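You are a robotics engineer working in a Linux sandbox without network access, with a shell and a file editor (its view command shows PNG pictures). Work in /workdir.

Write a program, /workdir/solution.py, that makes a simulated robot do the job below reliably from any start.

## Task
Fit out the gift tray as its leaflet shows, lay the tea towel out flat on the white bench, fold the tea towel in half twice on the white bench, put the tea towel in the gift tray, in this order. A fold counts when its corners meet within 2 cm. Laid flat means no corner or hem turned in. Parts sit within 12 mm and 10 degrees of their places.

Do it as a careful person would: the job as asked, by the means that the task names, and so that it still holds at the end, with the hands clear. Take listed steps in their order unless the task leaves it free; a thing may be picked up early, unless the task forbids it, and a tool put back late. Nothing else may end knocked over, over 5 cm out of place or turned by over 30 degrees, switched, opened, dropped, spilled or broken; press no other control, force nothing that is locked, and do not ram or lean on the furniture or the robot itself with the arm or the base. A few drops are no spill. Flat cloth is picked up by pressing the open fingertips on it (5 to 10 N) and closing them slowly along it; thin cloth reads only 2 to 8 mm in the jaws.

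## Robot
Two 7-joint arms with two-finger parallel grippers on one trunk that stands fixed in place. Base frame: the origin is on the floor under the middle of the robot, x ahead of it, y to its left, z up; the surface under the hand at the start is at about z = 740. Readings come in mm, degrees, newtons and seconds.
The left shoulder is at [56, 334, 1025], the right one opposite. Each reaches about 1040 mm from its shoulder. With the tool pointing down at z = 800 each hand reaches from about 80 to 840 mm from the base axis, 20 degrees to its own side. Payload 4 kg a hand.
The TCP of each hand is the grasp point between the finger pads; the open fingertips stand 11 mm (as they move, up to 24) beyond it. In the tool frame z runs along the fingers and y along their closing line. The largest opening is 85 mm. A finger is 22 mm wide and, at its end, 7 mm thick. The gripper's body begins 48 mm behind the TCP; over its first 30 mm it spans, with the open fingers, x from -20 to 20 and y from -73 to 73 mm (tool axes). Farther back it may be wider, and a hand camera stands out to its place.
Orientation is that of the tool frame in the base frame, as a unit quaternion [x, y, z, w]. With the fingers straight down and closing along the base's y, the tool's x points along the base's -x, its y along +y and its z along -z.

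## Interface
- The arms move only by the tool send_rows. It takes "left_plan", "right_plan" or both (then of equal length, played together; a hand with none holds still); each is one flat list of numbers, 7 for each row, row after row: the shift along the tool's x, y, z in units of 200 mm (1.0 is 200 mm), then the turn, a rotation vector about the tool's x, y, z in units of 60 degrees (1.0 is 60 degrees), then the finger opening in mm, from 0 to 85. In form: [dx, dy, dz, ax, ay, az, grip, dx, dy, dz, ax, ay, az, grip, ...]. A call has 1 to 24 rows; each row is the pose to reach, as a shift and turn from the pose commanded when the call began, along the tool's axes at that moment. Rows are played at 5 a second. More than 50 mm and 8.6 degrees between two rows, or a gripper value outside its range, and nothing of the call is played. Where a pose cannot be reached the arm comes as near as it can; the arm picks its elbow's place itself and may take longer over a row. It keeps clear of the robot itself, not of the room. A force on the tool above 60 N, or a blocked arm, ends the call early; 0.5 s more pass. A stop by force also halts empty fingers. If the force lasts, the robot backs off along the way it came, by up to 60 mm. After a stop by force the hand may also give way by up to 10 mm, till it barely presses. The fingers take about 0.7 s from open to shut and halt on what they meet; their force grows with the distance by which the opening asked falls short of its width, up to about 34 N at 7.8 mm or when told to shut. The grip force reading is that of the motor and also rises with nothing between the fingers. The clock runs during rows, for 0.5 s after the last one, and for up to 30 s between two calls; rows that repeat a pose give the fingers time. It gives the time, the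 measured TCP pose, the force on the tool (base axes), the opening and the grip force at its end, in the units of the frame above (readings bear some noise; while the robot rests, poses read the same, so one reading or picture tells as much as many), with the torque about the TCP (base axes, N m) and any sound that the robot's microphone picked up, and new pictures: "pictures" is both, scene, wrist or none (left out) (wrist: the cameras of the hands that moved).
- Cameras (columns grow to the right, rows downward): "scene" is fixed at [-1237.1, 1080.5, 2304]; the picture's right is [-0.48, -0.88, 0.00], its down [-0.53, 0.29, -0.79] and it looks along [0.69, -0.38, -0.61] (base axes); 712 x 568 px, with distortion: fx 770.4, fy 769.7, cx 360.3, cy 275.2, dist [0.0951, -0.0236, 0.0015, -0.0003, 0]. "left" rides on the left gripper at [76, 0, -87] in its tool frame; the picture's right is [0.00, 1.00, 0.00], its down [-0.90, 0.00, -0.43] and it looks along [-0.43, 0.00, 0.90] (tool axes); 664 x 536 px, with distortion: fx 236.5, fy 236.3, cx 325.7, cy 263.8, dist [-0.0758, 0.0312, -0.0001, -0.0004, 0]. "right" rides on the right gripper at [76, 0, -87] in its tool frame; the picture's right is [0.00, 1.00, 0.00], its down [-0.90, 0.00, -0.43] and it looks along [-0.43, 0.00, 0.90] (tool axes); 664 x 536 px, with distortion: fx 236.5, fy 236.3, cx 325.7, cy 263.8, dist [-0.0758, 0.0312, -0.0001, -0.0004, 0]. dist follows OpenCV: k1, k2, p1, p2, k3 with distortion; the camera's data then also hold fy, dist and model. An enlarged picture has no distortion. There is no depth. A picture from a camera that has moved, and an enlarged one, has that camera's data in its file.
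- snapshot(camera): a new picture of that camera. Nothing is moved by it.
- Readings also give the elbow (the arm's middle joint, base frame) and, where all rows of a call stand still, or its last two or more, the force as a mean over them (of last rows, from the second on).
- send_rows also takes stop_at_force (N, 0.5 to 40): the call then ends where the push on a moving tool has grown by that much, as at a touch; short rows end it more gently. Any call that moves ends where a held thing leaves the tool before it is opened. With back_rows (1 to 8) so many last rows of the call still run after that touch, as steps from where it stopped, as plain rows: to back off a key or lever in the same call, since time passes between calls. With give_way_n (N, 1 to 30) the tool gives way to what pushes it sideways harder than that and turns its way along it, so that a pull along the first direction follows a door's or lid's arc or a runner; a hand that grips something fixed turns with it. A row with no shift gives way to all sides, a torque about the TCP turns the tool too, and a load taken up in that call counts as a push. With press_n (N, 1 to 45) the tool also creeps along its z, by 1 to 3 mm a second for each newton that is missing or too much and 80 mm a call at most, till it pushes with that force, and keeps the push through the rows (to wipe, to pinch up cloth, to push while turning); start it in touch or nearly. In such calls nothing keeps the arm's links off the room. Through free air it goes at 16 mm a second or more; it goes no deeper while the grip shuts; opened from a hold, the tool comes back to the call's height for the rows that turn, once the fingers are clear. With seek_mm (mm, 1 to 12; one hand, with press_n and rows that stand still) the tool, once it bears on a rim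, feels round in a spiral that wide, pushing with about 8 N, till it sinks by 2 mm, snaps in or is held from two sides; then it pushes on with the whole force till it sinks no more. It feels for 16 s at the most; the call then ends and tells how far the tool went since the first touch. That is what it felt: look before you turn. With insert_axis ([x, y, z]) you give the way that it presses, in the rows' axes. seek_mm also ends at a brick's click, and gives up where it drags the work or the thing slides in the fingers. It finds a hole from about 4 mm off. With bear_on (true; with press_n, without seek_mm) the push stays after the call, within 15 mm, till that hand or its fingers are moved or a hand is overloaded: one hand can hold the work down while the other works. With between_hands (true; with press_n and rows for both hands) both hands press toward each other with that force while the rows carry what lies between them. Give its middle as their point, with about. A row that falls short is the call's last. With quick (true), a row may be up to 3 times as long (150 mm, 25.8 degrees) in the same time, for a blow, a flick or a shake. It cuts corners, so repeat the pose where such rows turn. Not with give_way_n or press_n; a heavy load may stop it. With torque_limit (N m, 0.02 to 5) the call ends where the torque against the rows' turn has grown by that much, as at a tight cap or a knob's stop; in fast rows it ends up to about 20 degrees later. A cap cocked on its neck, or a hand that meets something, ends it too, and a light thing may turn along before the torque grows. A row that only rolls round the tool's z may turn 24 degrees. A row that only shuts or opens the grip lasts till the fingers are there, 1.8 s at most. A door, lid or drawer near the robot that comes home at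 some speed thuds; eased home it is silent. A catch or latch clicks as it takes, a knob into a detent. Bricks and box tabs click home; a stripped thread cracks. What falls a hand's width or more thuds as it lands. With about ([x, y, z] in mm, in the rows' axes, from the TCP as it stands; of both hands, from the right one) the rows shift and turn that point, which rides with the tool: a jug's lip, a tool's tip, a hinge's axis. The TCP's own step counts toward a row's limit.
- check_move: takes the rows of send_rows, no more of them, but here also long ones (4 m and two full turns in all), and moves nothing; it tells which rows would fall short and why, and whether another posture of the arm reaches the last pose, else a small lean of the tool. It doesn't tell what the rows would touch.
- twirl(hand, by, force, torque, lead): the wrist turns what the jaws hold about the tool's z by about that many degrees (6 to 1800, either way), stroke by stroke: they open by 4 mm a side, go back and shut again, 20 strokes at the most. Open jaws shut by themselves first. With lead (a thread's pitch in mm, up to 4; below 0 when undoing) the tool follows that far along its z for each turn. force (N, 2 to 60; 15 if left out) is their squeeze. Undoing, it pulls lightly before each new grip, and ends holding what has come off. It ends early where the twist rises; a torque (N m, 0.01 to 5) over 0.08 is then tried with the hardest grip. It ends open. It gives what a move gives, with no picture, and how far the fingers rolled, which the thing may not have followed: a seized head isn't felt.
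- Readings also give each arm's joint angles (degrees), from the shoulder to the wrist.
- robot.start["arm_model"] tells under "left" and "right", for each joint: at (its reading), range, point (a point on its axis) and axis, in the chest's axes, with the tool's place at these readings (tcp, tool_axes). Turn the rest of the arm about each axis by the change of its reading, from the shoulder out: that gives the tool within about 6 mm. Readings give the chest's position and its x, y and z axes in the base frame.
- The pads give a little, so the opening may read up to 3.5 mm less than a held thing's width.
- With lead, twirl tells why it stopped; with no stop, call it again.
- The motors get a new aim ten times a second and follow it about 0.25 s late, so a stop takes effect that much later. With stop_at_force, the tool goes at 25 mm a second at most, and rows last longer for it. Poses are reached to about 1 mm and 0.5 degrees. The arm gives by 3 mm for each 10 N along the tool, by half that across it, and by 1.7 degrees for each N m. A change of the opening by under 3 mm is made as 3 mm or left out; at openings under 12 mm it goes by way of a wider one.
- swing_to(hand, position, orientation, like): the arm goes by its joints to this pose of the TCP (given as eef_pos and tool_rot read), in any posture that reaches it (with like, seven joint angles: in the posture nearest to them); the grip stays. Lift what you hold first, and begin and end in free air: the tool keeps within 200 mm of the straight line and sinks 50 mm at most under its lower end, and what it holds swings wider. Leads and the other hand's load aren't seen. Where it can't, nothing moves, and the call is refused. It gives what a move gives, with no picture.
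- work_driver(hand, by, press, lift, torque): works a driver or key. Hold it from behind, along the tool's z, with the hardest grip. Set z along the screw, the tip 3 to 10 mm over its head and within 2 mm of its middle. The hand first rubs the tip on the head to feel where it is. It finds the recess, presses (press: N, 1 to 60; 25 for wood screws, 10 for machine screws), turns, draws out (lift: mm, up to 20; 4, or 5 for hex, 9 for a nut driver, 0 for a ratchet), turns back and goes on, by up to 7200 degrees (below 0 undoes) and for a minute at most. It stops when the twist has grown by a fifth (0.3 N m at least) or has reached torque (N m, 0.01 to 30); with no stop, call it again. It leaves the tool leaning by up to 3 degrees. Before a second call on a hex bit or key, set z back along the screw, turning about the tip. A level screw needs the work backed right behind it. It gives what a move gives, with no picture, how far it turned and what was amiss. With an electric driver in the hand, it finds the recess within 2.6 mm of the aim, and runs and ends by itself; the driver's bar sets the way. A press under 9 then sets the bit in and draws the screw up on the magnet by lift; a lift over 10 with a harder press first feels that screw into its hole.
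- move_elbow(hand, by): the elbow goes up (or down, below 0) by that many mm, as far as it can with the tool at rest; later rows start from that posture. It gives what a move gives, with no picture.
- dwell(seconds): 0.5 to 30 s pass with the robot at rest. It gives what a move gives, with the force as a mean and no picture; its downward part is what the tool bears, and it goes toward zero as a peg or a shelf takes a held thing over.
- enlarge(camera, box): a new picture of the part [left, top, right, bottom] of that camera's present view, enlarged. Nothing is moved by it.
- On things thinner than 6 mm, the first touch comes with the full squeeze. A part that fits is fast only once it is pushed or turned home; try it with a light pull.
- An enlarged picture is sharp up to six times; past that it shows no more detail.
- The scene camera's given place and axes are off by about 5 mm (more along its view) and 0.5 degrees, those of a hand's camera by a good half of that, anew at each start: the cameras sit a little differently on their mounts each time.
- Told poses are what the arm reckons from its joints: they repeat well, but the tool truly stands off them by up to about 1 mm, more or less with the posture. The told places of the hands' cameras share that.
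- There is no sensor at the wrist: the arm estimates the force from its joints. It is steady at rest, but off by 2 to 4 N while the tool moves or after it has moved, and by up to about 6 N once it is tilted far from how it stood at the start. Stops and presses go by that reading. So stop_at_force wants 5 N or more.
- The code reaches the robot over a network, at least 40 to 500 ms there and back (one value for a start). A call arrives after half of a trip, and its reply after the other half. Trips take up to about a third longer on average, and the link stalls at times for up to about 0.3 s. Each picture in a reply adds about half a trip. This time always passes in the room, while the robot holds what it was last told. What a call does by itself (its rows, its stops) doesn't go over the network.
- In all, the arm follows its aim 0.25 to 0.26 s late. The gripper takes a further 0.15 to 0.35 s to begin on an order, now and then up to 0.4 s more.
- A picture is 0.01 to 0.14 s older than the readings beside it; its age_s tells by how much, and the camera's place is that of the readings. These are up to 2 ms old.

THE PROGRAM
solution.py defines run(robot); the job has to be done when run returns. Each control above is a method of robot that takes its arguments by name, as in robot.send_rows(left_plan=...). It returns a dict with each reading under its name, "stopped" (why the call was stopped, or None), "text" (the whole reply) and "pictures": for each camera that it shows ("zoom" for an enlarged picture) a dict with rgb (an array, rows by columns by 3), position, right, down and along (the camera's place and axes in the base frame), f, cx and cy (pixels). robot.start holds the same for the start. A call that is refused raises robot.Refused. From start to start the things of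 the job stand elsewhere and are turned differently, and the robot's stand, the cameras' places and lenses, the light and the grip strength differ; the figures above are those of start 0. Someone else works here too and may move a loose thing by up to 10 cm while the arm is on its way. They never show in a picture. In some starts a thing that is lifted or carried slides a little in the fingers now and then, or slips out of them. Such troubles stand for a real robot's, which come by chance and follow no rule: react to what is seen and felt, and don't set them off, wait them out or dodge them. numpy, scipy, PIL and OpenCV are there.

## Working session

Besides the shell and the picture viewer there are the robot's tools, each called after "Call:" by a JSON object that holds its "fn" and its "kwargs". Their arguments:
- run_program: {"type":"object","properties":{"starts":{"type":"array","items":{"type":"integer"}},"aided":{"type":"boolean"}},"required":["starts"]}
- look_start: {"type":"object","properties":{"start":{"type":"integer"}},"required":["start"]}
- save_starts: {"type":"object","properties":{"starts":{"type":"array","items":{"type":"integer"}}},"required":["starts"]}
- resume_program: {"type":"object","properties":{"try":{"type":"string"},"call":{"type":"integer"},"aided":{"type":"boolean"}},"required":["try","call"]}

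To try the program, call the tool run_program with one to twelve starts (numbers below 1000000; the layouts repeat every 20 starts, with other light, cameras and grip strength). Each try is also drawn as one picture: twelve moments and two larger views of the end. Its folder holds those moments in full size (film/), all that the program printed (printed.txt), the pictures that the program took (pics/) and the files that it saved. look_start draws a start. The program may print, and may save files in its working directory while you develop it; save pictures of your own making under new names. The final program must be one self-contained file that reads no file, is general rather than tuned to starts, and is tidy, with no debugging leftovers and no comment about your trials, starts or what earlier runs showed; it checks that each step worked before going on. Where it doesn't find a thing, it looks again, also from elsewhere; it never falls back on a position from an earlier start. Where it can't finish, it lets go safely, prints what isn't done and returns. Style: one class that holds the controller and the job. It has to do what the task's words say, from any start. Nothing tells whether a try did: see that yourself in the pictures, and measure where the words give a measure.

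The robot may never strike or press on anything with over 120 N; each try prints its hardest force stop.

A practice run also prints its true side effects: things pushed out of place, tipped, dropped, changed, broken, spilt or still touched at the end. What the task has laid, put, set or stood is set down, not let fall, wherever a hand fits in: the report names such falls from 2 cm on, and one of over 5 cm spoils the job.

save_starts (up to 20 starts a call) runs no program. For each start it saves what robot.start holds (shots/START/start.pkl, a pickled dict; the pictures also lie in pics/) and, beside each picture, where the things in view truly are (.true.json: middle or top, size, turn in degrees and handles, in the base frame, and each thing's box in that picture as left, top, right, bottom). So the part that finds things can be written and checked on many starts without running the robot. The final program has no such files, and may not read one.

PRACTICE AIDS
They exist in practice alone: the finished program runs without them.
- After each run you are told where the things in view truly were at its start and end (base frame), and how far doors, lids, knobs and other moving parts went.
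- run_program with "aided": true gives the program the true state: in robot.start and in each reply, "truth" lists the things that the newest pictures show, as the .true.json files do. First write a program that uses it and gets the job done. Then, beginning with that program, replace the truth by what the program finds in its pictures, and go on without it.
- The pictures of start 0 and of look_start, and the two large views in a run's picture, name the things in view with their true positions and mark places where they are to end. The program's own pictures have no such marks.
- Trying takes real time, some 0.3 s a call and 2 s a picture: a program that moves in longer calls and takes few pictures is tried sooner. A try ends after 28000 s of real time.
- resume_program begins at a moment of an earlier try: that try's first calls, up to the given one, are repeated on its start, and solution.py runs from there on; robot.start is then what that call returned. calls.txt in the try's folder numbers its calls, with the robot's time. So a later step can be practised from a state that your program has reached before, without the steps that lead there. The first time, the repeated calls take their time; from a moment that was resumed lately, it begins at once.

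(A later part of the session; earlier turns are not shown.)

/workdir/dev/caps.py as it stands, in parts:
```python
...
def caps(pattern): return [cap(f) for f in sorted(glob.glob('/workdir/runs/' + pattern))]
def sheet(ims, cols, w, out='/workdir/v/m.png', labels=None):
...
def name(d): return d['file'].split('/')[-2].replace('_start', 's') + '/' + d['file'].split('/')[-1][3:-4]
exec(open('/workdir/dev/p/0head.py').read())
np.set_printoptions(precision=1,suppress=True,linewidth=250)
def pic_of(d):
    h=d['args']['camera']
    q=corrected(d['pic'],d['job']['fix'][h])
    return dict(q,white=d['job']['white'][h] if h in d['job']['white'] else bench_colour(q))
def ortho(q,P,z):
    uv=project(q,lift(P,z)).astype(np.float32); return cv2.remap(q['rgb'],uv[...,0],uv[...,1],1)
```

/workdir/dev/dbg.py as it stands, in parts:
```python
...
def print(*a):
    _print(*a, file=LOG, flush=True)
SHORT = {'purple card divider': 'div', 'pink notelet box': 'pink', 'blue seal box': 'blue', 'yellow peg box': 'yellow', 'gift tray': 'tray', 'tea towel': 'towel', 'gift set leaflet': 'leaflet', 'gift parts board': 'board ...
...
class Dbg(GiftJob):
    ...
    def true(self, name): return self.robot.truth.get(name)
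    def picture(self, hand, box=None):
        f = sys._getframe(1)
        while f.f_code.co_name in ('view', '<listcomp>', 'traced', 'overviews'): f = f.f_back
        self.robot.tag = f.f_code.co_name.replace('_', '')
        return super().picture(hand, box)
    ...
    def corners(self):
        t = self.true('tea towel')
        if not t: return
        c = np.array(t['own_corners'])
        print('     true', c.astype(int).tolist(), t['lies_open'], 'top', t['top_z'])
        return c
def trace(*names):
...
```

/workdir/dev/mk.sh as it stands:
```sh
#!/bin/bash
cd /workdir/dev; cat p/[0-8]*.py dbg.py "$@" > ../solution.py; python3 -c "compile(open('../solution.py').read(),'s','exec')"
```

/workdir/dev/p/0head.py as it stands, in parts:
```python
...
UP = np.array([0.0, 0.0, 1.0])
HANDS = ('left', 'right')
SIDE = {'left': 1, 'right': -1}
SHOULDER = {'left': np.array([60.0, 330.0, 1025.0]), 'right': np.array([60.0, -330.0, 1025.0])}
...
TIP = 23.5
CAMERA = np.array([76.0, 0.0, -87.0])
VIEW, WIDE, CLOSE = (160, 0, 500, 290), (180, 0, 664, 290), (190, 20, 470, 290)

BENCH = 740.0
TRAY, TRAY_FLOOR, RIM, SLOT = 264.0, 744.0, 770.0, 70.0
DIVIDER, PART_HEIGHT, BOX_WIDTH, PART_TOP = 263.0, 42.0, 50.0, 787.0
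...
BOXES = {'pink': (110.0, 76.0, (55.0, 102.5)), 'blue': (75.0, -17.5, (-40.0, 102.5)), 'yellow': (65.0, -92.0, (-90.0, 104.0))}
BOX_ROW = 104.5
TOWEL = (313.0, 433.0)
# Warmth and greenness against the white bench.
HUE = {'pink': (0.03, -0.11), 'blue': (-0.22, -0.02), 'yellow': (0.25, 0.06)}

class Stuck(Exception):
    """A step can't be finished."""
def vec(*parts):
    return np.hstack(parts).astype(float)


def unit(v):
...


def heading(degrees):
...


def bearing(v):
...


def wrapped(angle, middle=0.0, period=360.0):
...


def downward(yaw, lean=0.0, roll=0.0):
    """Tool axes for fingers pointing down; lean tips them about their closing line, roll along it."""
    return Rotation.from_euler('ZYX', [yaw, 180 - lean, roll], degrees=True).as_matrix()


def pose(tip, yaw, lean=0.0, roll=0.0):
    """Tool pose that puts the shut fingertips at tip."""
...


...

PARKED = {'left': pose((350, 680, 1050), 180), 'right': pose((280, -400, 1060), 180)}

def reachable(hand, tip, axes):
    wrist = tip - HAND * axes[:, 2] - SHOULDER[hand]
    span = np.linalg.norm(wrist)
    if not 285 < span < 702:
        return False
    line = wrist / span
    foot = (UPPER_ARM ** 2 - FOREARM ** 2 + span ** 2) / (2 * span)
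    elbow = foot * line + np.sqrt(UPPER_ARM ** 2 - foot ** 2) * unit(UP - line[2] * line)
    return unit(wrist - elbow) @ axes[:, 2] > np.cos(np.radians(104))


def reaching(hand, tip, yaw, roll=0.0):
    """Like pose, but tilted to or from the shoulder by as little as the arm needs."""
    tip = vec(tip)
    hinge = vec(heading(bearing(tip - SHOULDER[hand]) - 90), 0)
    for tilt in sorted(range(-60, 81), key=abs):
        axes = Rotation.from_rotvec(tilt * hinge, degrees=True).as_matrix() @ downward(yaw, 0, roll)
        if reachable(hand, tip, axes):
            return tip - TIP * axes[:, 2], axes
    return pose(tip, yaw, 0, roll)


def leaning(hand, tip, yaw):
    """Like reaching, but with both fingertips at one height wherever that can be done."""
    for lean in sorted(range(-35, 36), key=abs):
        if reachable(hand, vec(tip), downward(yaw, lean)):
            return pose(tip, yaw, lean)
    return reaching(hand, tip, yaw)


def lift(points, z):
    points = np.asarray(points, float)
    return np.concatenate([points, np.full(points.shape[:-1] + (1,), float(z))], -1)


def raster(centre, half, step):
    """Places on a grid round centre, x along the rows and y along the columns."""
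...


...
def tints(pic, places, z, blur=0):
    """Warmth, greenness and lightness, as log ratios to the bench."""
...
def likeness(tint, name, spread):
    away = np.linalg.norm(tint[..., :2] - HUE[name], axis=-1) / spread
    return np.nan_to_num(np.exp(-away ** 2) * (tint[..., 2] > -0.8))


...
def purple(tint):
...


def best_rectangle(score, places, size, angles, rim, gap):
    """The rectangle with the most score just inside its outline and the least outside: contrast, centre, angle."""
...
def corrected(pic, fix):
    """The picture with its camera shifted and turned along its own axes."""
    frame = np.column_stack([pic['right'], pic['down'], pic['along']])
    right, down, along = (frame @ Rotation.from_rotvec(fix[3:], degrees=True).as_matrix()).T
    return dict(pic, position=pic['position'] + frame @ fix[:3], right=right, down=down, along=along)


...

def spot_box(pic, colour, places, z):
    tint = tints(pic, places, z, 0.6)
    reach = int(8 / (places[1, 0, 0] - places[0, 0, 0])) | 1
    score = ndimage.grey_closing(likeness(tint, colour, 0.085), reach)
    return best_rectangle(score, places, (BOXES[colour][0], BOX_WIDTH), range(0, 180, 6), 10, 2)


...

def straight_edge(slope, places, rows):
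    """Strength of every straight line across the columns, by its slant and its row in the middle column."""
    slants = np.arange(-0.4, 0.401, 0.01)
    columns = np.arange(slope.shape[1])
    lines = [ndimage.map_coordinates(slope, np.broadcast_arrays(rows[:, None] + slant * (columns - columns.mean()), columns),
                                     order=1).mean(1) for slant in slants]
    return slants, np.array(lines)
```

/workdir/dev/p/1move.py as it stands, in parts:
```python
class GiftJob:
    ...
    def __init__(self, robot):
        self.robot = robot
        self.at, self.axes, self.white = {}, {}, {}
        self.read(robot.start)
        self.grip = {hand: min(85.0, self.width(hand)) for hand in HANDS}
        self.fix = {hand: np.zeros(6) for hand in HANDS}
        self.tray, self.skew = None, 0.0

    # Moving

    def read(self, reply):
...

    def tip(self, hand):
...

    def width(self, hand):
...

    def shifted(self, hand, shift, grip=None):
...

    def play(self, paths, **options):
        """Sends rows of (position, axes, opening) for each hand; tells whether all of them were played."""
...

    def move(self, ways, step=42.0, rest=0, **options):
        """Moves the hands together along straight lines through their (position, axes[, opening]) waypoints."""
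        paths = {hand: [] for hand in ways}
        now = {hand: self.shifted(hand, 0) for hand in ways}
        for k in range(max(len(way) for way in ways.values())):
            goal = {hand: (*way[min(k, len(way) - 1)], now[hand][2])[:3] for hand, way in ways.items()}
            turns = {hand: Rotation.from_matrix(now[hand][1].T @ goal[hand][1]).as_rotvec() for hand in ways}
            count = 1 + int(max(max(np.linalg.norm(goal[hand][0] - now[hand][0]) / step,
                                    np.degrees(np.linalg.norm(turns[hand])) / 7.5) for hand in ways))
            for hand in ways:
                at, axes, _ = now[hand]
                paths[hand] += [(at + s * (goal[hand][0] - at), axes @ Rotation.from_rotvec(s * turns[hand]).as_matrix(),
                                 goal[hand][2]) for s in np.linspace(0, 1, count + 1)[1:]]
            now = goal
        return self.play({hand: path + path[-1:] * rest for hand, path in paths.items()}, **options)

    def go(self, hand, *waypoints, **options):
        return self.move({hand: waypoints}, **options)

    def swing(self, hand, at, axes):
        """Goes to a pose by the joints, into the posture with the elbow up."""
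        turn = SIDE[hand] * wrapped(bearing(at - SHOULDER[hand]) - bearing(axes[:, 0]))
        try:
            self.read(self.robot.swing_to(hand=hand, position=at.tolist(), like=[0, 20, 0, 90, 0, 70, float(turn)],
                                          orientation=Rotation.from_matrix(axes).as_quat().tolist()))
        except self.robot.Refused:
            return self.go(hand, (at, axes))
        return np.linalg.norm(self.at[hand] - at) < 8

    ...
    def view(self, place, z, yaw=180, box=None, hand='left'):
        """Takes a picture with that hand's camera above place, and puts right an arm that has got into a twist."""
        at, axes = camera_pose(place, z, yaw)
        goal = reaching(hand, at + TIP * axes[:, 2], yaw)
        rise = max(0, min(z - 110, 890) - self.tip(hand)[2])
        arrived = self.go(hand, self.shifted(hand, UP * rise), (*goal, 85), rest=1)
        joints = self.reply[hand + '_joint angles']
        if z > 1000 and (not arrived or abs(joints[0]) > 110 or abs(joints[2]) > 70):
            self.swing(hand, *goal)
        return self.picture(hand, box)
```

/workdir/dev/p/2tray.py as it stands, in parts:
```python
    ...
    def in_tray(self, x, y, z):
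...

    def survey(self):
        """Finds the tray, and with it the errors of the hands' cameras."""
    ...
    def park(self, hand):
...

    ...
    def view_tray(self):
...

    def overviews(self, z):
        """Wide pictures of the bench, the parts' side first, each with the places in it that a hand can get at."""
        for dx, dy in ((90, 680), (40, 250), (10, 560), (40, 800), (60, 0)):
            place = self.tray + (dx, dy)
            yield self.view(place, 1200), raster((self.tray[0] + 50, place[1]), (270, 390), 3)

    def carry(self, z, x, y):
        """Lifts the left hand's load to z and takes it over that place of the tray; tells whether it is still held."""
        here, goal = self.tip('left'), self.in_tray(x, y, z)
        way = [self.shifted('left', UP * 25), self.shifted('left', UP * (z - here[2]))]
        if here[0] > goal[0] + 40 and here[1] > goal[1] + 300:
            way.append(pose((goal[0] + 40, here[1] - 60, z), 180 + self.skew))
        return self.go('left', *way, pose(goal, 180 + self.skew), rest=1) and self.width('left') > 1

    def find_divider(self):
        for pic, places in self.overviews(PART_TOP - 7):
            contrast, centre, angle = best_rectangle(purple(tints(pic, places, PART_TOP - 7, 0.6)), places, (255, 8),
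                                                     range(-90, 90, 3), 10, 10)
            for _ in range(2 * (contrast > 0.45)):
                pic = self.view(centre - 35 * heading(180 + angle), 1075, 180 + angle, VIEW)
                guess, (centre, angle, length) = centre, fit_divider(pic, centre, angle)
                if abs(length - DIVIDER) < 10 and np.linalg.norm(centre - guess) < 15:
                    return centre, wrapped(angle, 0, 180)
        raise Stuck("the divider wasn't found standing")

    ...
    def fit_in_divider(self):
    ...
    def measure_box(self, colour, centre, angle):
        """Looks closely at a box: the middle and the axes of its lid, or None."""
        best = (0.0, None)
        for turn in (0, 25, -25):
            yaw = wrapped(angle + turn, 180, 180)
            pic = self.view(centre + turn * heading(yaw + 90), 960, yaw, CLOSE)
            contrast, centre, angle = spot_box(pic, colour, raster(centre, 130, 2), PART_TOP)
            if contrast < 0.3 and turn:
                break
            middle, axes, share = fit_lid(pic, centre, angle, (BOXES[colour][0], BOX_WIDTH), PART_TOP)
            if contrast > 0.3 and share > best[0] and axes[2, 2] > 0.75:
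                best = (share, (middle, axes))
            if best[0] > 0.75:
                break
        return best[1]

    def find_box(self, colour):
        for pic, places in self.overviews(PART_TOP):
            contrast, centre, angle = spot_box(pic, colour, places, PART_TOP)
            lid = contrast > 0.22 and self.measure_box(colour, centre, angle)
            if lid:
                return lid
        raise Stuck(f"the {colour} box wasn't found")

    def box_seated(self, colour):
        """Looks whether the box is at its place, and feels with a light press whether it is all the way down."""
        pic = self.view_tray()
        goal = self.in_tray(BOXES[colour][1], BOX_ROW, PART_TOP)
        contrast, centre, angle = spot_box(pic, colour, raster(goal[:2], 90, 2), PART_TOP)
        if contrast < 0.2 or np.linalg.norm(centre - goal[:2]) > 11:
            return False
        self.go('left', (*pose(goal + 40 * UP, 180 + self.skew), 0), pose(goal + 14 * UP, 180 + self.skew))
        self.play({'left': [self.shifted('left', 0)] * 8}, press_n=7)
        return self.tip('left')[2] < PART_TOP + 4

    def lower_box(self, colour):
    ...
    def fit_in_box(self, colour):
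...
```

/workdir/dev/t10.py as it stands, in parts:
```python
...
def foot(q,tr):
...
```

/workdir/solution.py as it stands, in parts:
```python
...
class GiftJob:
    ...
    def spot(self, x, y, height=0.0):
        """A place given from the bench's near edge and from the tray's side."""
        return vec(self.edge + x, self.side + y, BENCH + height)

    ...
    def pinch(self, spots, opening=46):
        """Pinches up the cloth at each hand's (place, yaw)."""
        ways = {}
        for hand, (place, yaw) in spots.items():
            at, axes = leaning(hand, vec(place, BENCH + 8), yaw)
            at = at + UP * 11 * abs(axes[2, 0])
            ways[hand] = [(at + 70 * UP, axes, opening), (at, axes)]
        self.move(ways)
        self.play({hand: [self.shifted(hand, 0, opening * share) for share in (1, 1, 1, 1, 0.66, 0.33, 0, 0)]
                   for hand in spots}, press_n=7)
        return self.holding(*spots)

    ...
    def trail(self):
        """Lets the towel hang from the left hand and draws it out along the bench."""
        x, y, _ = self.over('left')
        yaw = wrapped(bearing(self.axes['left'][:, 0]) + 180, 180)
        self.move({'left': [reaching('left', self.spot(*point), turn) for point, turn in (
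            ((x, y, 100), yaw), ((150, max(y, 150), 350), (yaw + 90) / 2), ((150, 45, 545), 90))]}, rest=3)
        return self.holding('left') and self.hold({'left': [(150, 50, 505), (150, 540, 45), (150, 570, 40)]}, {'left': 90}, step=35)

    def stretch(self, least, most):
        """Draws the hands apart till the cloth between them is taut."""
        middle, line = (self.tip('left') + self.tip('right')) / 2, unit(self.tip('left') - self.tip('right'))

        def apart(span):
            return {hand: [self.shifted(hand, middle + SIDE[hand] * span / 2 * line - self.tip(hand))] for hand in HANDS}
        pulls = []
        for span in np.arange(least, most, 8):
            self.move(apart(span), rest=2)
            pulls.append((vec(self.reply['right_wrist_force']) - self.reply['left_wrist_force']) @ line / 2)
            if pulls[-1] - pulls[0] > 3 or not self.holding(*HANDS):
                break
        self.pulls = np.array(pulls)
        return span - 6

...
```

View /workdir/v/m.png

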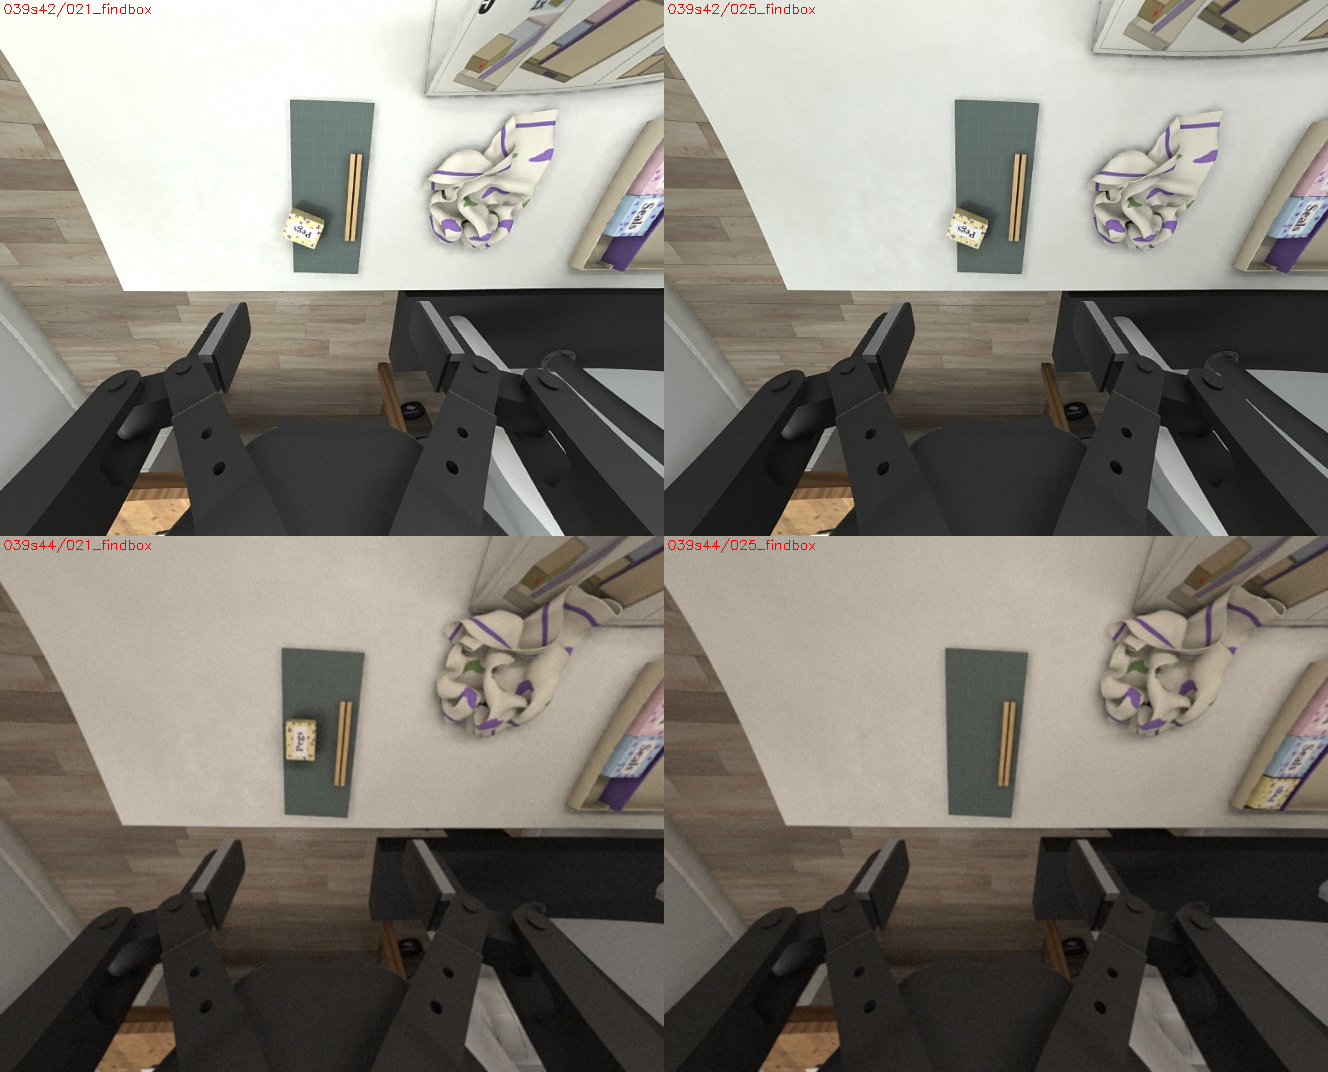

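```bash
cd /workdir/dev; python3 - <<'E'
import re
def sub(f,a,b):
    s=open(f).read(); assert s.count(a)==1,(f,a,s.count(a)); open(f,'w').write(s.replace(a,b))
H='p/0head.py'; M='p/1move.py'; T='p/2tray.py'
sub(H,"'yellow': (0.25, 0.06)}","'yellow': (0.24, 0.075)}")
sub(H,"VIEW, WIDE, CLOSE = (160, 0, 500, 290), (180, 0, 664, 290), (190, 20, 470, 290)","VIEW, WIDE, CLOSE, BROAD = (160, 0, 500, 290), (180, 0, 664, 290), (190, 20, 470, 290), (120, 0, 532, 290)")
sub(H,"pose((280, -400, 1060), 180)}","pose((420, -400, 1000), 180)}")
sub(H,"""    return unit(wrist - elbow) @ axes[:, 2] > np.cos(np.radians(104))
""","""    return elbow[:2] @ unit(wrist[:2]) > 70 and unit(wrist - elbow) @ axes[:, 2] > np.cos(np.radians(104))


def twist(hand, at, axes):
    \"\"\"How far the wrist is turned from the middle of its range.\"\"\"
    return wrapped(bearing(axes[:, 0]) - bearing(at - SHOULDER[hand]))
""")
sub(H,"""    away = np.linalg.norm(tint[..., :2] - HUE[name], axis=-1) / spread
""","""    hue = vec(HUE[name])
    depth = np.clip(tint[..., :2] @ hue / (hue @ hue), 1, 1.5)
    away = np.linalg.norm(tint[..., :2] - depth[..., None] * hue, axis=-1) / spread
""")
sub(H,"""def spot_box(pic, colour, places, z):
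    tint = tints(pic, places, z, 0.6)
    reach = int(8 / (places[1, 0, 0] - places[0, 0, 0])) | 1
    score = ndimage.grey_closing(likeness(tint, colour, 0.085), reach)
""","""def spot_box(pic, colour, places, z, allowed=True):
    tint = tints(pic, places, z, 0.6)
    reach = int(8 / (places[1, 0, 0] - places[0, 0, 0])) | 1
    score = ndimage.grey_closing(likeness(tint, colour, 0.085), reach) * allowed
""")
s=open(H).read(); s=s[:s.index('def straight_edge')]
s+='''def straight_edge(slope):
    """Strength of every straight line across the columns, by its slant and its row in the middle column."""
    slants = np.arange(-0.4, 0.401, 0.01)
    rows, columns = np.indices(slope.shape)
    return slants, np.array([ndimage.map_coordinates(slope, (rows + slant * (columns - columns.mean()), columns), order=1).mean(1)
                             for slant in slants])


def towel_in(pic, places, allowed, z=BENCH + 3):
    """The places that the towel covers, and the pieces of its stripes, longest first."""
    tint = tints(pic, places, z, 0.8)
    cream, green = tint[..., 0] + 0.7 * tint[..., 1], (tint[..., 1] > 0.17) & (tint[..., 0] < 0.25) & (tint[..., 2] > -1.1)
    cloth = ((cream > 0.04) & (cream < 0.25) & (tint[..., 2] > -0.8) | purple(tint) | green) & allowed
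    cloth = ndimage.binary_opening(ndimage.binary_fill_holes(ndimage.binary_closing(cloth, iterations=2)), np.ones((4, 4)))
    labels, count = ndimage.label(cloth)
    printed = np.bincount(labels[purple(tint) | green], minlength=count + 1)[1:]
    if printed.max(initial=0) < 100:
        return np.empty((0, 2)), []
    cloth = labels == 1 + np.argmax(printed)
    stripes = purple(tint) & cloth
    leaves = ndimage.distance_transform_edt(stripes) > 5
    labels, count = ndimage.label(ndimage.binary_dilation(stripes & ~ndimage.binary_dilation(leaves, iterations=6), iterations=3))
    pieces = [places[(labels == k + 1) & stripes] for k in range(count)]
    return places[cloth], sorted(pieces, key=lambda piece: -np.linalg.norm(np.subtract(*ends(piece))))


def ends(points):
    """The two points that lie farthest apart, the one with the greater y first."""
    hull = cv2.convexHull(np.float32(points))[:, 0]
    pair = np.unravel_index(np.argmax(np.linalg.norm(hull[:, None] - hull, axis=-1)), (len(hull), len(hull)))
    return sorted(hull[list(pair)].astype(float), key=lambda point: -point[1])


def near(points, place, radius):
    return points[np.linalg.norm(points - place, axis=1) < radius]


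def corner(cloth, way):
    """The corner that sticks out farthest that way: the place to pinch it and the bearing from it into the cloth."""
    point = cloth[np.argmax(cloth @ way)]
    inward = unit(near(cloth, point, 55).mean(0) - point)
    return near(cloth, point + 20 * inward, 14).mean(0), bearing(inward)


def oblong(cloth):
    """The least rectangle round the cloth: middle, size along x and y, turn, and the widest gap at its corners."""
    turn = wrapped(cv2.minAreaRect(np.float32(cloth))[2], 0, 90)
    axes = np.array([heading(turn), heading(turn + 90)])
    local = cloth @ axes.T
    low, high = np.percentile(local, (0.3, 99.7), axis=0)
    gap = max(np.linalg.norm(local - (x, y), axis=1).min() for x in (low[0], high[0]) for y in (low[1], high[1]))
    return (low + high) / 2 @ axes, high - low, turn, gap
'''
open(H,'w').write(s)
s=open(M).read()
a=s.index("    def move("); b=s.index("    def go(")
s=s[:a]+'''    def move(self, ways, step=42.0, rest=0, **options):
        """Moves the hands together along straight lines through their (position, axes[, opening]) waypoints."""
        paths = {hand: [] for hand in ways}
        now = {hand: self.shifted(hand, 0) for hand in ways}
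        for k in range(max(len(way) for way in ways.values())):
            goal = {hand: (*way[min(k, len(way) - 1)], now[hand][2])[:3] for hand, way in ways.items()}
            turns = {hand: turn_between(hand, now[hand], goal[hand]) for hand in ways}
            count = 1 + int(max(max(np.linalg.norm(goal[hand][0] - now[hand][0]) / step,
                                    (abs(yaw) + np.linalg.norm(tilt)) / 7.5) for hand, (yaw, tilt) in turns.items()))
            for hand, (yaw, tilt) in turns.items():
                at, axes, _ = now[hand]
                paths[hand] += [(at + s * (goal[hand][0] - at), turned(s * yaw * UP) @ axes @ turned(s * tilt), goal[hand][2])
                                for s in np.linspace(0, 1, count + 1)[1:]]
            now = goal
        return self.play({hand: path + path[-1:] * rest for hand, path in paths.items()}, **options)

'''+s[b:]
open(M,'w').write(s)
sub(M,"""        turn = SIDE[hand] * wrapped(bearing(at - SHOULDER[hand]) - bearing(axes[:, 0]))
        try:
            self.read(self.robot.swing_to(hand=hand, position=at.tolist(), like=[0, 20, 0, 90, 0, 70, float(turn)],
""","""        like = vec(SIDE[hand] * -bearing(at - SHOULDER[hand]), 20, 0, 90, 0, 70, SIDE[hand] * -twist(hand, at, axes))
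        if hand == 'left':
            like += (-25, 5, -40, 10, 15, 0, -15)
        try:
            self.read(self.robot.swing_to(hand=hand, position=at.tolist(), like=like.tolist(),
""")
sub(M,"""        joints = self.reply[hand + '_joint angles']
        if z > 1000 and (not arrived or abs(joints[0]) > 110 or abs(joints[2]) > 70):
""","""        joints = self.reply[hand + '_joint angles']
        if z > 1000 and not (arrived and abs(joints[0]) < 110 and joints[1] > 5 and -100 < joints[2] < 25 + 45 * (hand == 'right')):
""")
sub(H,'''def downward(yaw''','''def turned(vector):
    return Rotation.from_rotvec(vector, degrees=True).as_matrix()


def downward(yaw''')
sub(H,"axes = Rotation.from_rotvec(tilt * hinge, degrees=True).as_matrix() @ downward","axes = turned(tilt * hinge) @ downward")
sub(H,"(frame @ Rotation.from_rotvec(fix[3:], degrees=True).as_matrix()).T","(frame @ turned(fix[3:])).T")
sub(H,'''def reaching(hand''','''def turn_between(hand, start, goal):
    """The turn about the vertical, the way round that the wrist can go, and the tilt left over in the tool's axes."""
    yaws = [bearing(at - SHOULDER[hand]) + twist(hand, at, axes) for at, axes, _ in (start, goal)]
    rest = start[1].T @ turned((yaws[0] - yaws[1]) * UP) @ goal[1]
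    return yaws[1] - yaws[0], Rotation.from_matrix(rest).as_rotvec(degrees=True)


def reaching(hand''')
sub(T,"""            yield self.view(place, 1200), raster((self.tray[0] + 50, place[1]), (270, 390), 3)
""","""            places = raster((self.tray[0] + 50, place[1]), (270, 390), 3)
            yield self.view(place, 1200), places, self.clear_of_leaflet(places)

    def clear_of_leaflet(self, places):
        x, y = np.moveaxis(places - self.tray, -1, 0)
        return (x < 90) | (y > 640) | (np.maximum(np.abs(x), np.abs(y)) < TRAY / 2 + 10)
""")
sub(T,"""        for pic, places in self.overviews(PART_TOP - 7):
            contrast, centre, angle = best_rectangle(purple(tints(pic, places, PART_TOP - 7, 0.6)), places, (255, 8),
                                                     range(-90, 90, 3), 10, 10)
""","""        for pic, places, allowed in self.overviews():
            contrast, centre, angle = best_rectangle(purple(tints(pic, places, PART_TOP - 7, 0.6)) & allowed, places, (255, 8),
                                                     range(-90, 90, 3), 10, 10)
""")
sub(T,"def overviews(self, z):","def overviews(self):")
sub(T,"""        for pic, places in self.overviews(PART_TOP):
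            contrast, centre, angle = spot_box(pic, colour, places, PART_TOP)
""","""        for pic, places, allowed in self.overviews():
            contrast, centre, angle = spot_box(pic, colour, places, PART_TOP, allowed)
""")
sub(T,"""            contrast, centre, angle = spot_box(pic, colour, raster(centre, 130, 2), PART_TOP)
""","""            places = raster(centre, 130, 2)
            contrast, centre, angle = spot_box(pic, colour, places, PART_TOP, self.clear_of_leaflet(places))
""")
sub(T,"""        self.go('left', (*pose(goal + 40 * UP, 180 + self.skew), 0), pose(goal + 14 * UP, 180 + self.skew))
        self.play({'left': [self.shifted('left', 0)] * 8}, press_n=7)
        return self.tip('left')[2] < PART_TOP + 4
""","""        self.go('left', (*pose(goal + 40 * UP, 180 + self.skew), 0), rest=2)
        self.go('left', pose(goal + UP, 180 + self.skew), step=12, stop_at_force=12)
        return self.tip('left')[2] < PART_TOP + 4
""")
sub(T,"""        if here[0] > goal[0] + 40 and here[1] > goal[1] + 300:
            way.append(pose((goal[0] + 40, here[1] - 60, z), 180 + self.skew))
""","""        if here[1] > goal[1] + 300:
            way.append(pose((max(goal[0], 420), here[1] - 100, z), 180 + self.skew))
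            way.append(pose((max(goal[0], 420), goal[1] + 200, z), 180 + self.skew))
""")
E
grep -h "short\|joint" ../runs/039_start*/log.txt | head -20; sed -n 1,40p kin.py
```

```text
   #113 short left [398. 186. 886.] for [ 380.  103. 1307.] [ -15.   88. -121.  114.   74.  117.  175.]
   #114 short right [348. 100. 976.] for [349. 114. 973.] [ 54.  32.  -4.  77.   2.  72. -58.]
   #115 short right [348. 104. 975.] for [349. 114. 973.] [ 54.  32.  -4.  76.   2.  72. -58.]
   #119 short left [395. 185. 926.] for [398. 185. 954.] [ -15.   83. -123.  111.   70.  118.  175.]
   #122 short left [396. 188. 885.] for [ 380.  103. 1307.] [ -16.   88. -122.  114.   74.  117.  175.]
   #123 short left [395. 188. 886.] for [385. 624. 804.] [ -15.   88. -121.  114.   74.  117.  175.]
   #128 short left [393. 187. 926.] for [395. 188. 954.] [ -16.   83. -124.  111.   69.  118.  175.]
   #131 short right [370.  60. 897.] for [396. 191. 772.] [49. 34. -4. 89.  2. 57. 16.]
   #133 short right [370.  60. 881.] for [ 275.   84. 1064.] [ 92.  61.  86.  92. -61.  85.  68.]
   #133 short left [395. 203. 766.] for [ 235.   63. 1064.] [ -21.  100. -108.  122.   89.  110.  175.]
   #134 short left [394. 202. 767.] for [381. 123. 830.] [ -21.   99. -108.  122.   89.  110.  175.]
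   #134 short right [372.  68. 874.] for [384. 139. 817.] [ 92.  62.  84.  91. -62.  85.  67.]
   #136 short right [372.  68. 874.] for [545.  79. 788.] [ 92.  62.  84.  91. -62.  85.  67.]
   #136 short left [394. 202. 767.] for [549.  52. 788.] [ -21.   99. -108.  122.   89.  110.  175.]
   #137 short left [395. 201. 772.] for [394. 202. 857.] [ -21.   99. -108.  122.   88.  110.  175.]
   #110 short left [290.  72. 849.] for [289.  72. 812.] [ 175.  -55.   95.  124.   62.   67. -112.]
   #113 short left [289.  71. 851.] for [285.  71. 812.] [ 175.  -59.   91.  123.   64.   72. -115.]
   #116 short left [294.  71. 849.] for [293.  71. 812.] [ 175.  -60.   91.  122.   64.   73. -114.]
   #119 short left [294.  70. 850.] for [289.  69. 812.] [ 175.  -59.   91.  123.   64.   73. -114.]
   #121 short left [290.  70. 854.] for [281.  72. 852.] [ 175.  -57.   92.  124.   63.   71. -114.]
import numpy as np, pickle
from scipy.spatial.transform import Rotation as Rot
from scipy.optimize import least_squares
d=pickle.load(open('/workdir/shots/0/start.pkl','rb'))
def fk(h,q):
    m=d['arm_model'][h]; R=np.eye(3); t=np.zeros(3); pts=[]
    for a,p,q0,qi in zip(m['axis'],m['point'],m['at'],q):
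        pts.append(R@np.array(p)+t)
        Ri=Rot.from_rotvec(np.array(a)/np.linalg.norm(a)*np.radians(qi-q0)).as_matrix()
        t=t+R@(np.array(p)-Ri@p); R=R@Ri
    c=np.array(d['chest position'])
    return R@np.array(m['tcp'])+t+c, R@np.array(m['tool_axes']).T, np.array(pts)+c
if __name__=='__main__':
    np.set_printoptions(precision=2,suppress=True)
    for h in ('left','right'):
        for q in ([0,20,0,90,0,70,0],[0,20,0,90,0,70,90],[30,20,0,90,0,70,90],[0,0,0,2,0,0,0]):
            p,R,pts=fk(h,q); print(h,q,p,'x',R[:,0],'z',R[:,2]); 
        print(pts)
    print(fk('right',[-33.5, 36.1, -91.1, 117.9, 34.0, 21.6, 175.4])[2])
```

```bash
cd /workdir/dev; python3 - <<'E'
def sub(f,a,b):
    s=open(f).read(); assert s.count(a)==1,(f,a,s.count(a)); open(f,'w').write(s.replace(a,b))
H='p/0head.py'; M='p/1move.py'
sub(H,"""    yaws = [bearing(at - SHOULDER[hand]) + twist(hand, at, axes) for at, axes, _ in (start, goal)]
    rest = start[1].T @ turned((yaws[0] - yaws[1]) * UP) @ goal[1]
    return yaws[1] - yaws[0], Rotation.from_matrix(rest).as_rotvec(degrees=True)
""","""    yaw = np.subtract(*[bearing(at - SHOULDER[hand]) + twist(hand, at, axes) for at, axes, _ in (goal, start)])
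    yaw = wrapped(yaw) if abs(wrapped(yaw)) < 45 else yaw
    return yaw, Rotation.from_matrix(start[1].T @ turned(-yaw * UP) @ goal[1]).as_rotvec(degrees=True)
""")
sub(H,'''def leaning(hand, tip, yaw):
    """Like reaching, but with both fingertips at one height wherever that can be done."""
    for lean in sorted(range(-35, 36), key=abs):
''','''def leaning(hand, tip, yaw, wanted=0.0):
    """Like reaching, but with both fingertips at one height wherever that can be done."""
    for lean in sorted(range(-35, 36), key=lambda lean: abs(lean - wanted)):
''')
sub(H,'''def lift(points''','''def scooping(hand, edge, opening):
    """Pose, rolled far over, that puts the outer edge of the lower fingertip at edge."""
    axes = downward(180, 0, 50)
    beyond = np.interp(opening, (0, 20, 40, 60), (TIP, 22.8, 21, 17.7))
    return edge - beyond * axes[:, 2] + np.sign(axes[2, 1]) * (opening / 2 + 7) * axes[:, 1], axes, opening


def lift(points''')
sub(M,"        self.tray, self.skew = None, 0.0\n","        self.tray, self.skew = None, 0.0\n        self.edge = self.side = self.board = self.foot = None\n")
E
cat > p/3towel.py <<'E'

    # The towel's room on the bench

    def spot(self, x, y, height=0.0):
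        """A place given from the bench's near edge and from the tray's side."""
        return vec(self.edge + x, self.side + y, BENCH + height)

    def over(self, hand):
        return self.tip(hand) - self.spot(0, 0)

    def depth(self, y):
        """How far it is from the near edge to the leaflet's foot."""
        return np.polyval(self.foot, y)

    def measure_bench(self):
        """Finds the tray's side, the bench's near edge and the parts board."""
        self.view_tray()
        self.side = max(self.in_tray(x, TRAY / 2 + 3, 0)[1] for x in (-TRAY / 2, TRAY / 2))
        pic = self.view((self.tray[0], self.side + 300), 1200)
        places = raster((self.tray[0] - 150, self.side + 220), (170, 200), 1)
        lightness = np.median(np.nan_to_num(tints(pic, places, BENCH)[..., 2], nan=-2), axis=1)
        self.edge = places[np.argmax(lightness > np.percentile(lightness, 70) - 0.25), 0, 0]
        places = raster(self.spot(200, 450)[:2], (170, 200), 2)
        tint = tints(pic, places, BENCH + 6, 1)
        board = ndimage.binary_opening((tint[..., 2] < -0.55) & (tint[..., 0] < 0) & (tint[..., 1] > 0.02), iterations=3)
        self.board = places[board][:, 1].min(initial=self.side + 650) - self.side
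        self.foot = vec(0, 290)

    def measure_leaflet(self, pic):
        places = raster(self.spot(330, 190)[:2], (130, 200), 2)
        groove = ndimage.gaussian_filter1d(tints(pic, places, BENCH)[..., 2], 1.0, axis=0, order=2)
        slants, lines = straight_edge(np.nan_to_num(groove).clip(0, 0.012) / 0.012)
        best = np.argmax(lines.max(1))
        row = np.argmax(lines[best] > 0.7 * lines.max())
        self.foot = vec(slants[best], 200 + 2 * row - 190 * slants[best]) if lines.max() > 0.35 else vec(0, 380)

    def look(self, hand='left', leaflet=False):
        """Looks down on the bench for the towel: the places that it covers and its stripes."""
        if hand == 'left':
            self.park('right')
        for x, y, z in ((215, 225, 1140), (200, 150, 1200)):
            pic = self.view(self.spot(x, y - 90 * (hand == 'right'))[:2], z, 180, BROAD, hand)
            if leaflet:
                self.measure_leaflet(pic)
            places = raster(self.spot(190, 300)[:2], (190, 298), 1.5)
            cloth, stripes = towel_in(pic, places, places[..., 0] < self.edge + self.depth(places[..., 1] - self.side) + 4)
            if len(cloth):
                return cloth, stripes
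        raise Stuck("the tea towel isn't on the bench")

    # Handling cloth

    def holding(self, hand):
        return self.grip[hand] == 0 and self.width(hand) > 0.8

    def hold(self, ways, roll=0.0, **options):
        """Takes the cloth through each hand's (x, y, height, yaw[, roll]) waypoints."""
        arrived = self.move({hand: [reaching(hand, self.spot(*point[:3]), *point[3:]) for point in way]
                             for hand, way in ways.items()}, **options)
        if not arrived or not all(map(self.holding, ways)):
            raise Stuck("the tea towel was lost on the way")

    def touching(self, hand, place, yaw, height):
        """Pose with the fingertips that high above place, leaning away from the leaflet where it is near."""
        x, y = place - self.spot(0, 0)[:2]
        at, axes = leaning(hand, vec(place, BENCH + height), yaw, 20 * heading(yaw)[0] * (x > self.depth(y) - 110))
        return at + UP * 11 * abs(axes[2, 0]), axes

    def pinch(self, spots, opening):
        """Pinches up the cloth at each hand's (place, yaw)."""
        ways = {}
        for hand, (place, yaw) in spots.items():
            at, axes = self.touching(hand, place, yaw, 2)
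            ways[hand] = [(at + 75 * UP, axes, opening), (at - 6 * axes[:, 2], axes)]
        if self.move(ways):
            self.play({hand: [self.shifted(hand, 0, opening * share) for share in (1, 1, 1, 1, 0.66, 0.33, 0, 0)]
                       for hand in spots}, press_n=7)
        if not all(map(self.holding, spots)):
            raise Stuck("the tea towel wasn't pinched up")

    def release(self, *hands, opening=36):
        self.move({hand: [self.shifted(hand, 0, opening)] * 2 + [self.shifted(hand, 15 * UP), self.shifted(hand, 90 * UP)]
                   for hand in hands})

    def put_down(self):
        """Sets down on the bench whatever the hands still hold, and takes them away."""
        self.move({hand: [self.shifted(hand, UP * max(0, 120 - self.over(hand)[2]), self.grip[hand] and 36)] for hand in HANDS})
        hands = [hand for hand in HANDS if self.holding(hand)]
        if 'right' not in hands:
            self.park('right')
        if hands == ['right']:
            self.park('left')
        if hands:
            ys = {'left': 330, 'right': 100} if len(hands) > 1 else {'left': 260, 'right': 180}
            if len(hands) > 1:
                ys['left'] = min(330, 100 + np.linalg.norm(self.tip('left') - self.tip('right')))
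            self.move({hand: [reaching(hand, self.spot(170, ys[hand], height), 180) for height in (300, 30)] for hand in hands})
            self.release(*hands)

    def wipe(self, strokes):
        """Draws the cloth along under shut fingertips, for each hand (from, to)."""
        ways = {}
        for hand, (start, end) in strokes.items():
            at, axes = self.touching(hand, end, 180, 2)
            at = at + vec(start - end, 0) - 8 * axes[:, 2]
            ways[hand] = [(at + 55 * UP, axes, 0), (at, axes)]
        if self.move(ways):
            count = 2 + int(max(np.linalg.norm(end - start) for start, end in strokes.values()) / 12)
            self.play({hand: [self.shifted(hand, vec(share * (end - start), 0)) for share in vec(0, 0, 0, np.linspace(0, 1, count))]
                       for hand, (start, end) in strokes.items()}, press_n=6)
        self.move({hand: [self.shifted(hand, 80 * UP)] for hand in strokes})

    def stretch(self, least, most):
        """Draws the hands apart till the cloth between them is taut; tells how far apart they may be."""
        middle, line = (self.tip('left') + self.tip('right')) / 2, unit(self.tip('left') - self.tip('right'))
        pulls = []
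        for span in np.arange(least, max(most, least + 1), 8):
            self.move({hand: [self.shifted(hand, middle + SIDE[hand] * span / 2 * line - self.tip(hand))] for hand in HANDS}, rest=2)
            pulls.append((vec(self.reply['right_wrist_force']) - self.reply['left_wrist_force']) @ line / 2)
            if pulls[-1] - pulls[0] > 3 or not all(map(self.holding, HANDS)):
                break
        self.pulls = np.array(pulls)
        return span - 6

    def apart(self):
        return np.linalg.norm(self.tip('left') - self.tip('right'))

    # Laying the towel out

    def trail(self):
        """Lets the towel hang from the left hand and draws it out along the bench."""
        x, y, _ = self.over('left')
        yaw = wrapped(bearing(self.axes['left'][:, 0]) + 180, 180)
        self.hold({'left': [(x, y, 100, yaw), (165, max(y, 200), 380, (yaw + 90) / 2), (165, -30, 560, 90)]}, rest=3)
        self.hold({'left': [(165, -10, 515, 90), (165, 600, 45, 90), (165, 630, 35, 90)]}, step=35)

    def unravel(self, cloth):
        """Works from a heap to holding the towel by the two corners of a long hem."""
        place, inward = corner(cloth[cloth[:, 1] < self.side + self.board - 30], vec(-1, 0))
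        for count in range(4):
            self.pinch({'left': (place, inward + 180)}, 30 if count else 60)
            self.trail()
            cloth, _ = self.look('right', leaflet=not count)
            place, inward = corner(cloth, vec(0, -1))
            if count and np.linalg.norm(place - self.tip('left')[:2]) > 430 - 15 * count:
                break
            self.park('right')
            self.release('left')
        else:
            raise Stuck("no corner of the tea towel was found")
        self.pinch({'right': (place, inward + 180)}, 30)
        (x, y, _), span = self.over('right'), self.apart()
        self.hold({'right': [(x, y + 10, 60, -90), (40, 30, 300, -90)], 'left': [(165, 625, 90, 90), (0, 20 + span, 300, 90)]}, rest=2)
        dx, dy = heading(98) * self.stretch(span - 10, 520)
        far = min(310, self.depth(25) - 25)
        way = [(30, 270), (50, 235), (100, 200), (far - 20, 45), (far, 25)]
        self.hold({'right': [(x, 25, z, -90) for x, z in way], 'left': [(x + dx, 25 + dy, z + 5, 90) for x, z in way]}, step=30)
        self.release('right')
        cloth, _ = self.look('right')
        place, inward = corner(cloth, heading(98 + 90 + 27))
        self.pinch({'right': (place, inward + 180)}, 30)

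    def lay_by_hem(self):
        """Lets the towel hang from its held hem, draws it over the near edge and wipes it back onto the bench."""
        span, far = self.apart(), min(330, self.depth(0) + 10, self.depth(430) + 10)
        ways = {}
        for hand in HANDS:
            x, y, _ = self.over(hand)
            yaw = bearing(self.axes[hand][:, 0]) + 180
            ways[hand] = [(x, y, 70, yaw), (far - 60, MIDDLE + SIDE[hand] * min(span - 10, 380) / 2, 330, SIDE[hand] * 135)]
        self.hold(ways, rest=2)
        span = self.stretch(self.apart(), 430)
        way = [(far, 330), (far - 10, 295), (far - 80, 260), (10, 50), (-35, 25)]
        self.hold({hand: [(x, MIDDLE + SIDE[hand] * span / 2, z, SIDE[hand] * 135) for x, z in way] for hand in HANDS}, step=25)
        self.release(*HANDS, opening=40)
        cloth, _ = self.look()
        strokes = {}
        for hand in HANDS:
            y = MIDDLE + SIDE[hand] * 202
            strokes[hand] = (corner(cloth, vec(1, SIDE[hand]))[0], self.spot(min(322, self.depth(y) - 3) - 15, y)[:2])
        self.wipe(strokes)

    def spread(self):
        """Lays the towel out flat; gives the places that it covers."""
        for _ in range(12):
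            cloth, stripes = self.look()
            _, size, _, gap = oblong(cloth)
            if np.abs(size - TOWEL).max() < 12 and gap < 10:
                return cloth
            try:
                if stripes and np.linalg.norm(np.subtract(*ends(stripes[0]))) > 360:
                    spots = {}
                    for hand, end in zip(HANDS, ends(stripes[0])):
                        along = bearing(near(stripes[0], end, 40).mean(0) - end)
                        body = np.sign(wrapped(bearing(cloth.mean(0) - end) - along))
                        spots[hand] = (near(stripes[0], end + 18 * heading(along), 10).mean(0), along + 45 * body + 180)
                    self.pinch(spots, 30)
                else:
                    self.unravel(cloth)
                self.lay_by_hem()
            except Stuck:
                self.put_down()
        raise Stuck("the tea towel isn't laid flat")

    # Folding the towel and putting it away

    def folded(self, size):
        """Looks at the folded towel; gives the places that it covers."""
        cloth, _ = self.look()
        excess = oblong(cloth)[1] - size
        if excess.max() > 13 or excess.min() < -20:
            raise Stuck("the tea towel's corners don't meet")
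        return cloth

    def fold_once(self, cloth):
        """Lifts the flat towel by the middles of its long hems and lays it down doubled."""
        middle, size, turn, _ = oblong(cloth)
        across = heading(turn) * (size[0] / 2 - 19)
        x, y = middle - across - SHOULDER['right'][:2]
        beyond = y - np.sqrt(695 ** 2 - x ** 2)
        if beyond > 0:
            starts = {hand: middle + SIDE[hand] * 0.85 * across - (0, 90) for hand in HANDS}
            self.wipe({hand: (start, start - (0, beyond + 5)) for hand, start in starts.items()})
            cloth, _ = self.look()
            middle, size, turn, _ = oblong(cloth[cloth[:, 1] > self.side + 120])
        middle = middle + heading(turn + 90) * (size[1] - TOWEL[1]) / 2
        self.pinch({hand: (middle + SIDE[hand] * heading(turn) * (size[0] / 2 - 19), 180 + turn) for hand in HANDS}, 46)
        x, y = middle - self.spot(0, 0)[:2]
        way = [(y, 60), (275, 245), (235, 200), (85, 60), (60, 12)]
        self.hold({hand: [(x - 12 + SIDE[hand] * (size[0] / 2 - 18), y, z, 180) for y, z in way] for hand in HANDS}, step=25)
        self.move({hand: [self.shifted(hand, 0, 18), self.shifted(hand, vec(0, -10, 15)), self.shifted(hand, vec(0, -12, 110))]
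                   for hand in HANDS})
        return self.folded((TOWEL[0], TOWEL[1] / 2))

    def fold_again(self, cloth):
        """Lifts the doubled towel by its middle line and lays it down with the new fold toward the tray."""
        middle, _, turn, _ = oblong(cloth)
        self.pinch({hand: (middle + SIDE[hand] * 82.5 * heading(turn + 90), 270 + turn) for hand in HANDS}, 46)
        start, tray = vec(middle - self.spot(0, 0)[:2], turn), self.tray[0] - self.edge
        way = [(*(start + share * ((tray, 100, -90) - start)), 190, 0) for share in np.linspace(0, 1, 7)]
        way += [(tray, y, -90, z, 45) for y, z in ((380, 160), (380, 160), (260, 115), (180, 55), (130, 12))]
        self.hold({hand: [(*(vec(x, y) + SIDE[hand] * 84 * heading(turn + 90)), z, 270 + turn, roll) for x, y, turn, z, roll in way]
                   for hand in HANDS}, step=25, rest=1)
        self.back_out(20, 8, 30)
        return self.folded((TOWEL[1] / 2, TOWEL[0] / 2))

    def back_out(self, opening, rise, back):
        self.move({hand: [self.shifted(hand, rise * UP, opening), self.shifted(hand, rise * UP - back * self.axes[hand][:, 2]),
                          self.shifted(hand, vec(0, -back, 110))] for hand in HANDS})

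    def stow(self, cloth):
        """Scoops the folded towel up by its last fold and lays it in the tray's wide bay."""
        middle, size, turn, _ = oblong(cloth)
        folds = {hand: middle + SIDE[hand] * 82 * heading(turn) - size[1] / 2 * heading(turn + 90) for hand in HANDS}

        def scoop(*steps):
            return {hand: [scooping(hand, vec(folds[hand] + (0, y), BENCH + z), opening) for y, z, opening in steps] for hand in HANDS}
        self.move(scoop((-12, 110, 46), (-12, 50, 46)), rest=1)
        self.move(scoop((-12, 1, 46)), step=15, rest=1)
        self.move(scoop((35, 0.5, 46)), step=10, rest=1)
        self.play(scoop(*[(35, 1, opening) for opening in (36, 26, 16, 0, 0)]))
        ways = {}
        for hand in HANDS:
            x, y = folds[hand] - self.spot(0, 0)[:2]
            ways[hand] = [(x, y + 60, 70, 180, 35), (x, y + 60, 205, 180, 10)]
            for y, z, roll in ((175, 205, 10), (90, 170, 10), (-10, 110, 15), (-60, 65, 20), (-98, 22, 20)):
                ways[hand].append((*(self.in_tray(SIDE[hand] * 83, y, BENCH + z) - self.spot(0, 0)), 180 + self.skew, roll))
        self.hold(ways, step=25, rest=1)
        self.back_out(18, 4, 25)
E
sed -i 's/^TOWEL = (313.0, 433.0)/TOWEL, MIDDLE = (313.0, 433.0), 229.0/' p/0head.py
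cat > f4.py <<'E'
trace('survey', 'take', 'divider_seated', 'fit_in_box', 'put_down')
def pairs(c): return [int(np.linalg.norm(c[i] - c[j])) for i, j in ((0, 1), (3, 2), (0, 3), (1, 2), (0, 2), (1, 3))]
class T(Dbg):
    def tc(self): return np.array(self.true('tea towel')['own_corners']) - self.spot(0, 0)
    def look(self, hand='left', leaflet=False):
        cloth, stripes = super().look(hand, leaflet); m, s, a, g = oblong(cloth); t = self.true('tea towel'); c = self.tc()
        print('#%d t%d look %s' % (self.robot.calls, self.robot.t, hand[0]), (m - self.spot(0, 0)[:2]).astype(int), s, 'a%.1f g%.0f' % (a, g), [int(np.linalg.norm(np.subtract(*ends(p)))) for p in stripes[:2]],
              '| open', t['lies_open'], c.astype(int).tolist() if min(pairs(c)) > 40 else pairs(c), *(('foot', self.foot * (100, 1)) if leaflet else ()))
        return cloth, stripes
    def pinch(self, spots, opening):
        c = self.tc()[:, :2]; say = []
        for h, (p, yaw) in spots.items():
            p = p - self.spot(0, 0)[:2]; d = np.linalg.norm(c - p, axis=1); say += [h[0], p.astype(int), 'y%d c%d:%d' % (yaw, d.argmin(), d.min())]
        try: super().pinch(spots, opening)
        finally: print('#%d   pinch' % self.robot.calls, *say, 'w', [self.width(h) for h in spots], 'apart %d' % self.apart())
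    def stretch(self, a, b):
        r = super().stretch(a, b); print('      stretch %d -> %d' % (a, r), self.pulls); return r
    def towel(self):
        self.measure_bench(); print('bench', self.edge - self.tray[0], self.board)
        cloth = self.spread(); print('FLAT')
        cloth = self.fold_once(cloth); print('FOLD1')
        cloth = self.fold_again(cloth); print('FOLD2')
        self.stow(cloth); self.park('right'); self.view_tray(); print('STOWED', pairs(self.tc()), (self.tc() + self.spot(0, 0) - vec(self.tray, 744)).astype(int).tolist())
def run(robot):
    j = T(robot)
    try:
        j.survey()
        j.fit_in_divider()
        for c in BOXES: j.fit_in_box(c)
    except Stuck as e: print('STUCK', e)
    tr = j.true('gift tray')
    print('END t', j.robot.t, tr['yaw'], *[(SHORT[n], (np.array(j.true(n)['centre']) - tr['centre']).astype(int).tolist(), j.true(n)['tilt']) for n in list(SHORT)[:4]])
    try: j.towel()
    except Stuck as e: print('STUCK', e)
E
sed -i "s/('view', '<listcomp>', 'traced', 'overviews')/('view', '<listcomp>', 'traced', 'overviews')/" dbg.py; sed -i 's/for _ in range(12):/for _ in range(4):/' p/3towel.py; ./mk.sh f4.py
cat > t15.py <<'E'
from caps import *
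ims=[];lab=[]
D=caps('039_start4[04]/cap*look*')+caps('039_start5[56]/cap*look*')
for d in [D[i] for i in (0,1,2,5,7,8,12,14,16,19,21,23)]:
    q=pic_of(d); j=d['job']; P=raster((j['edge']+190,j['side']+300),(190,298),1.5)
    cl,st=towel_in(q,P,P[...,0]<j['edge']+330); im=ortho(q,P,743).copy()
    def px(p): return np.round((p-P[0,0])/1.5).astype(int)
    m=np.zeros(P.shape[:2],bool); m[tuple(px(cl).T)]=1; im[m&~ndimage.binary_erosion(m)]=(255,0,0)
    for s in st[:3]:
        for e in ends(s): cv2.circle(im,tuple(int(v) for v in px(e)[::-1]),4,(0,200,255),-1)
    if len(cl):
        p,a=corner(cl,vec(0,-1)); cv2.line(im,tuple(int(v) for v in px(p)[::-1]),tuple(int(v) for v in px(p+30*heading(a))[::-1]),(0,0,255),2)
    ims.append(im[::-1,::-1]); lab.append(name(d))
sheet(ims,4,400,labels=lab)
E
python3 t15.py
```

```text
(no output)
```

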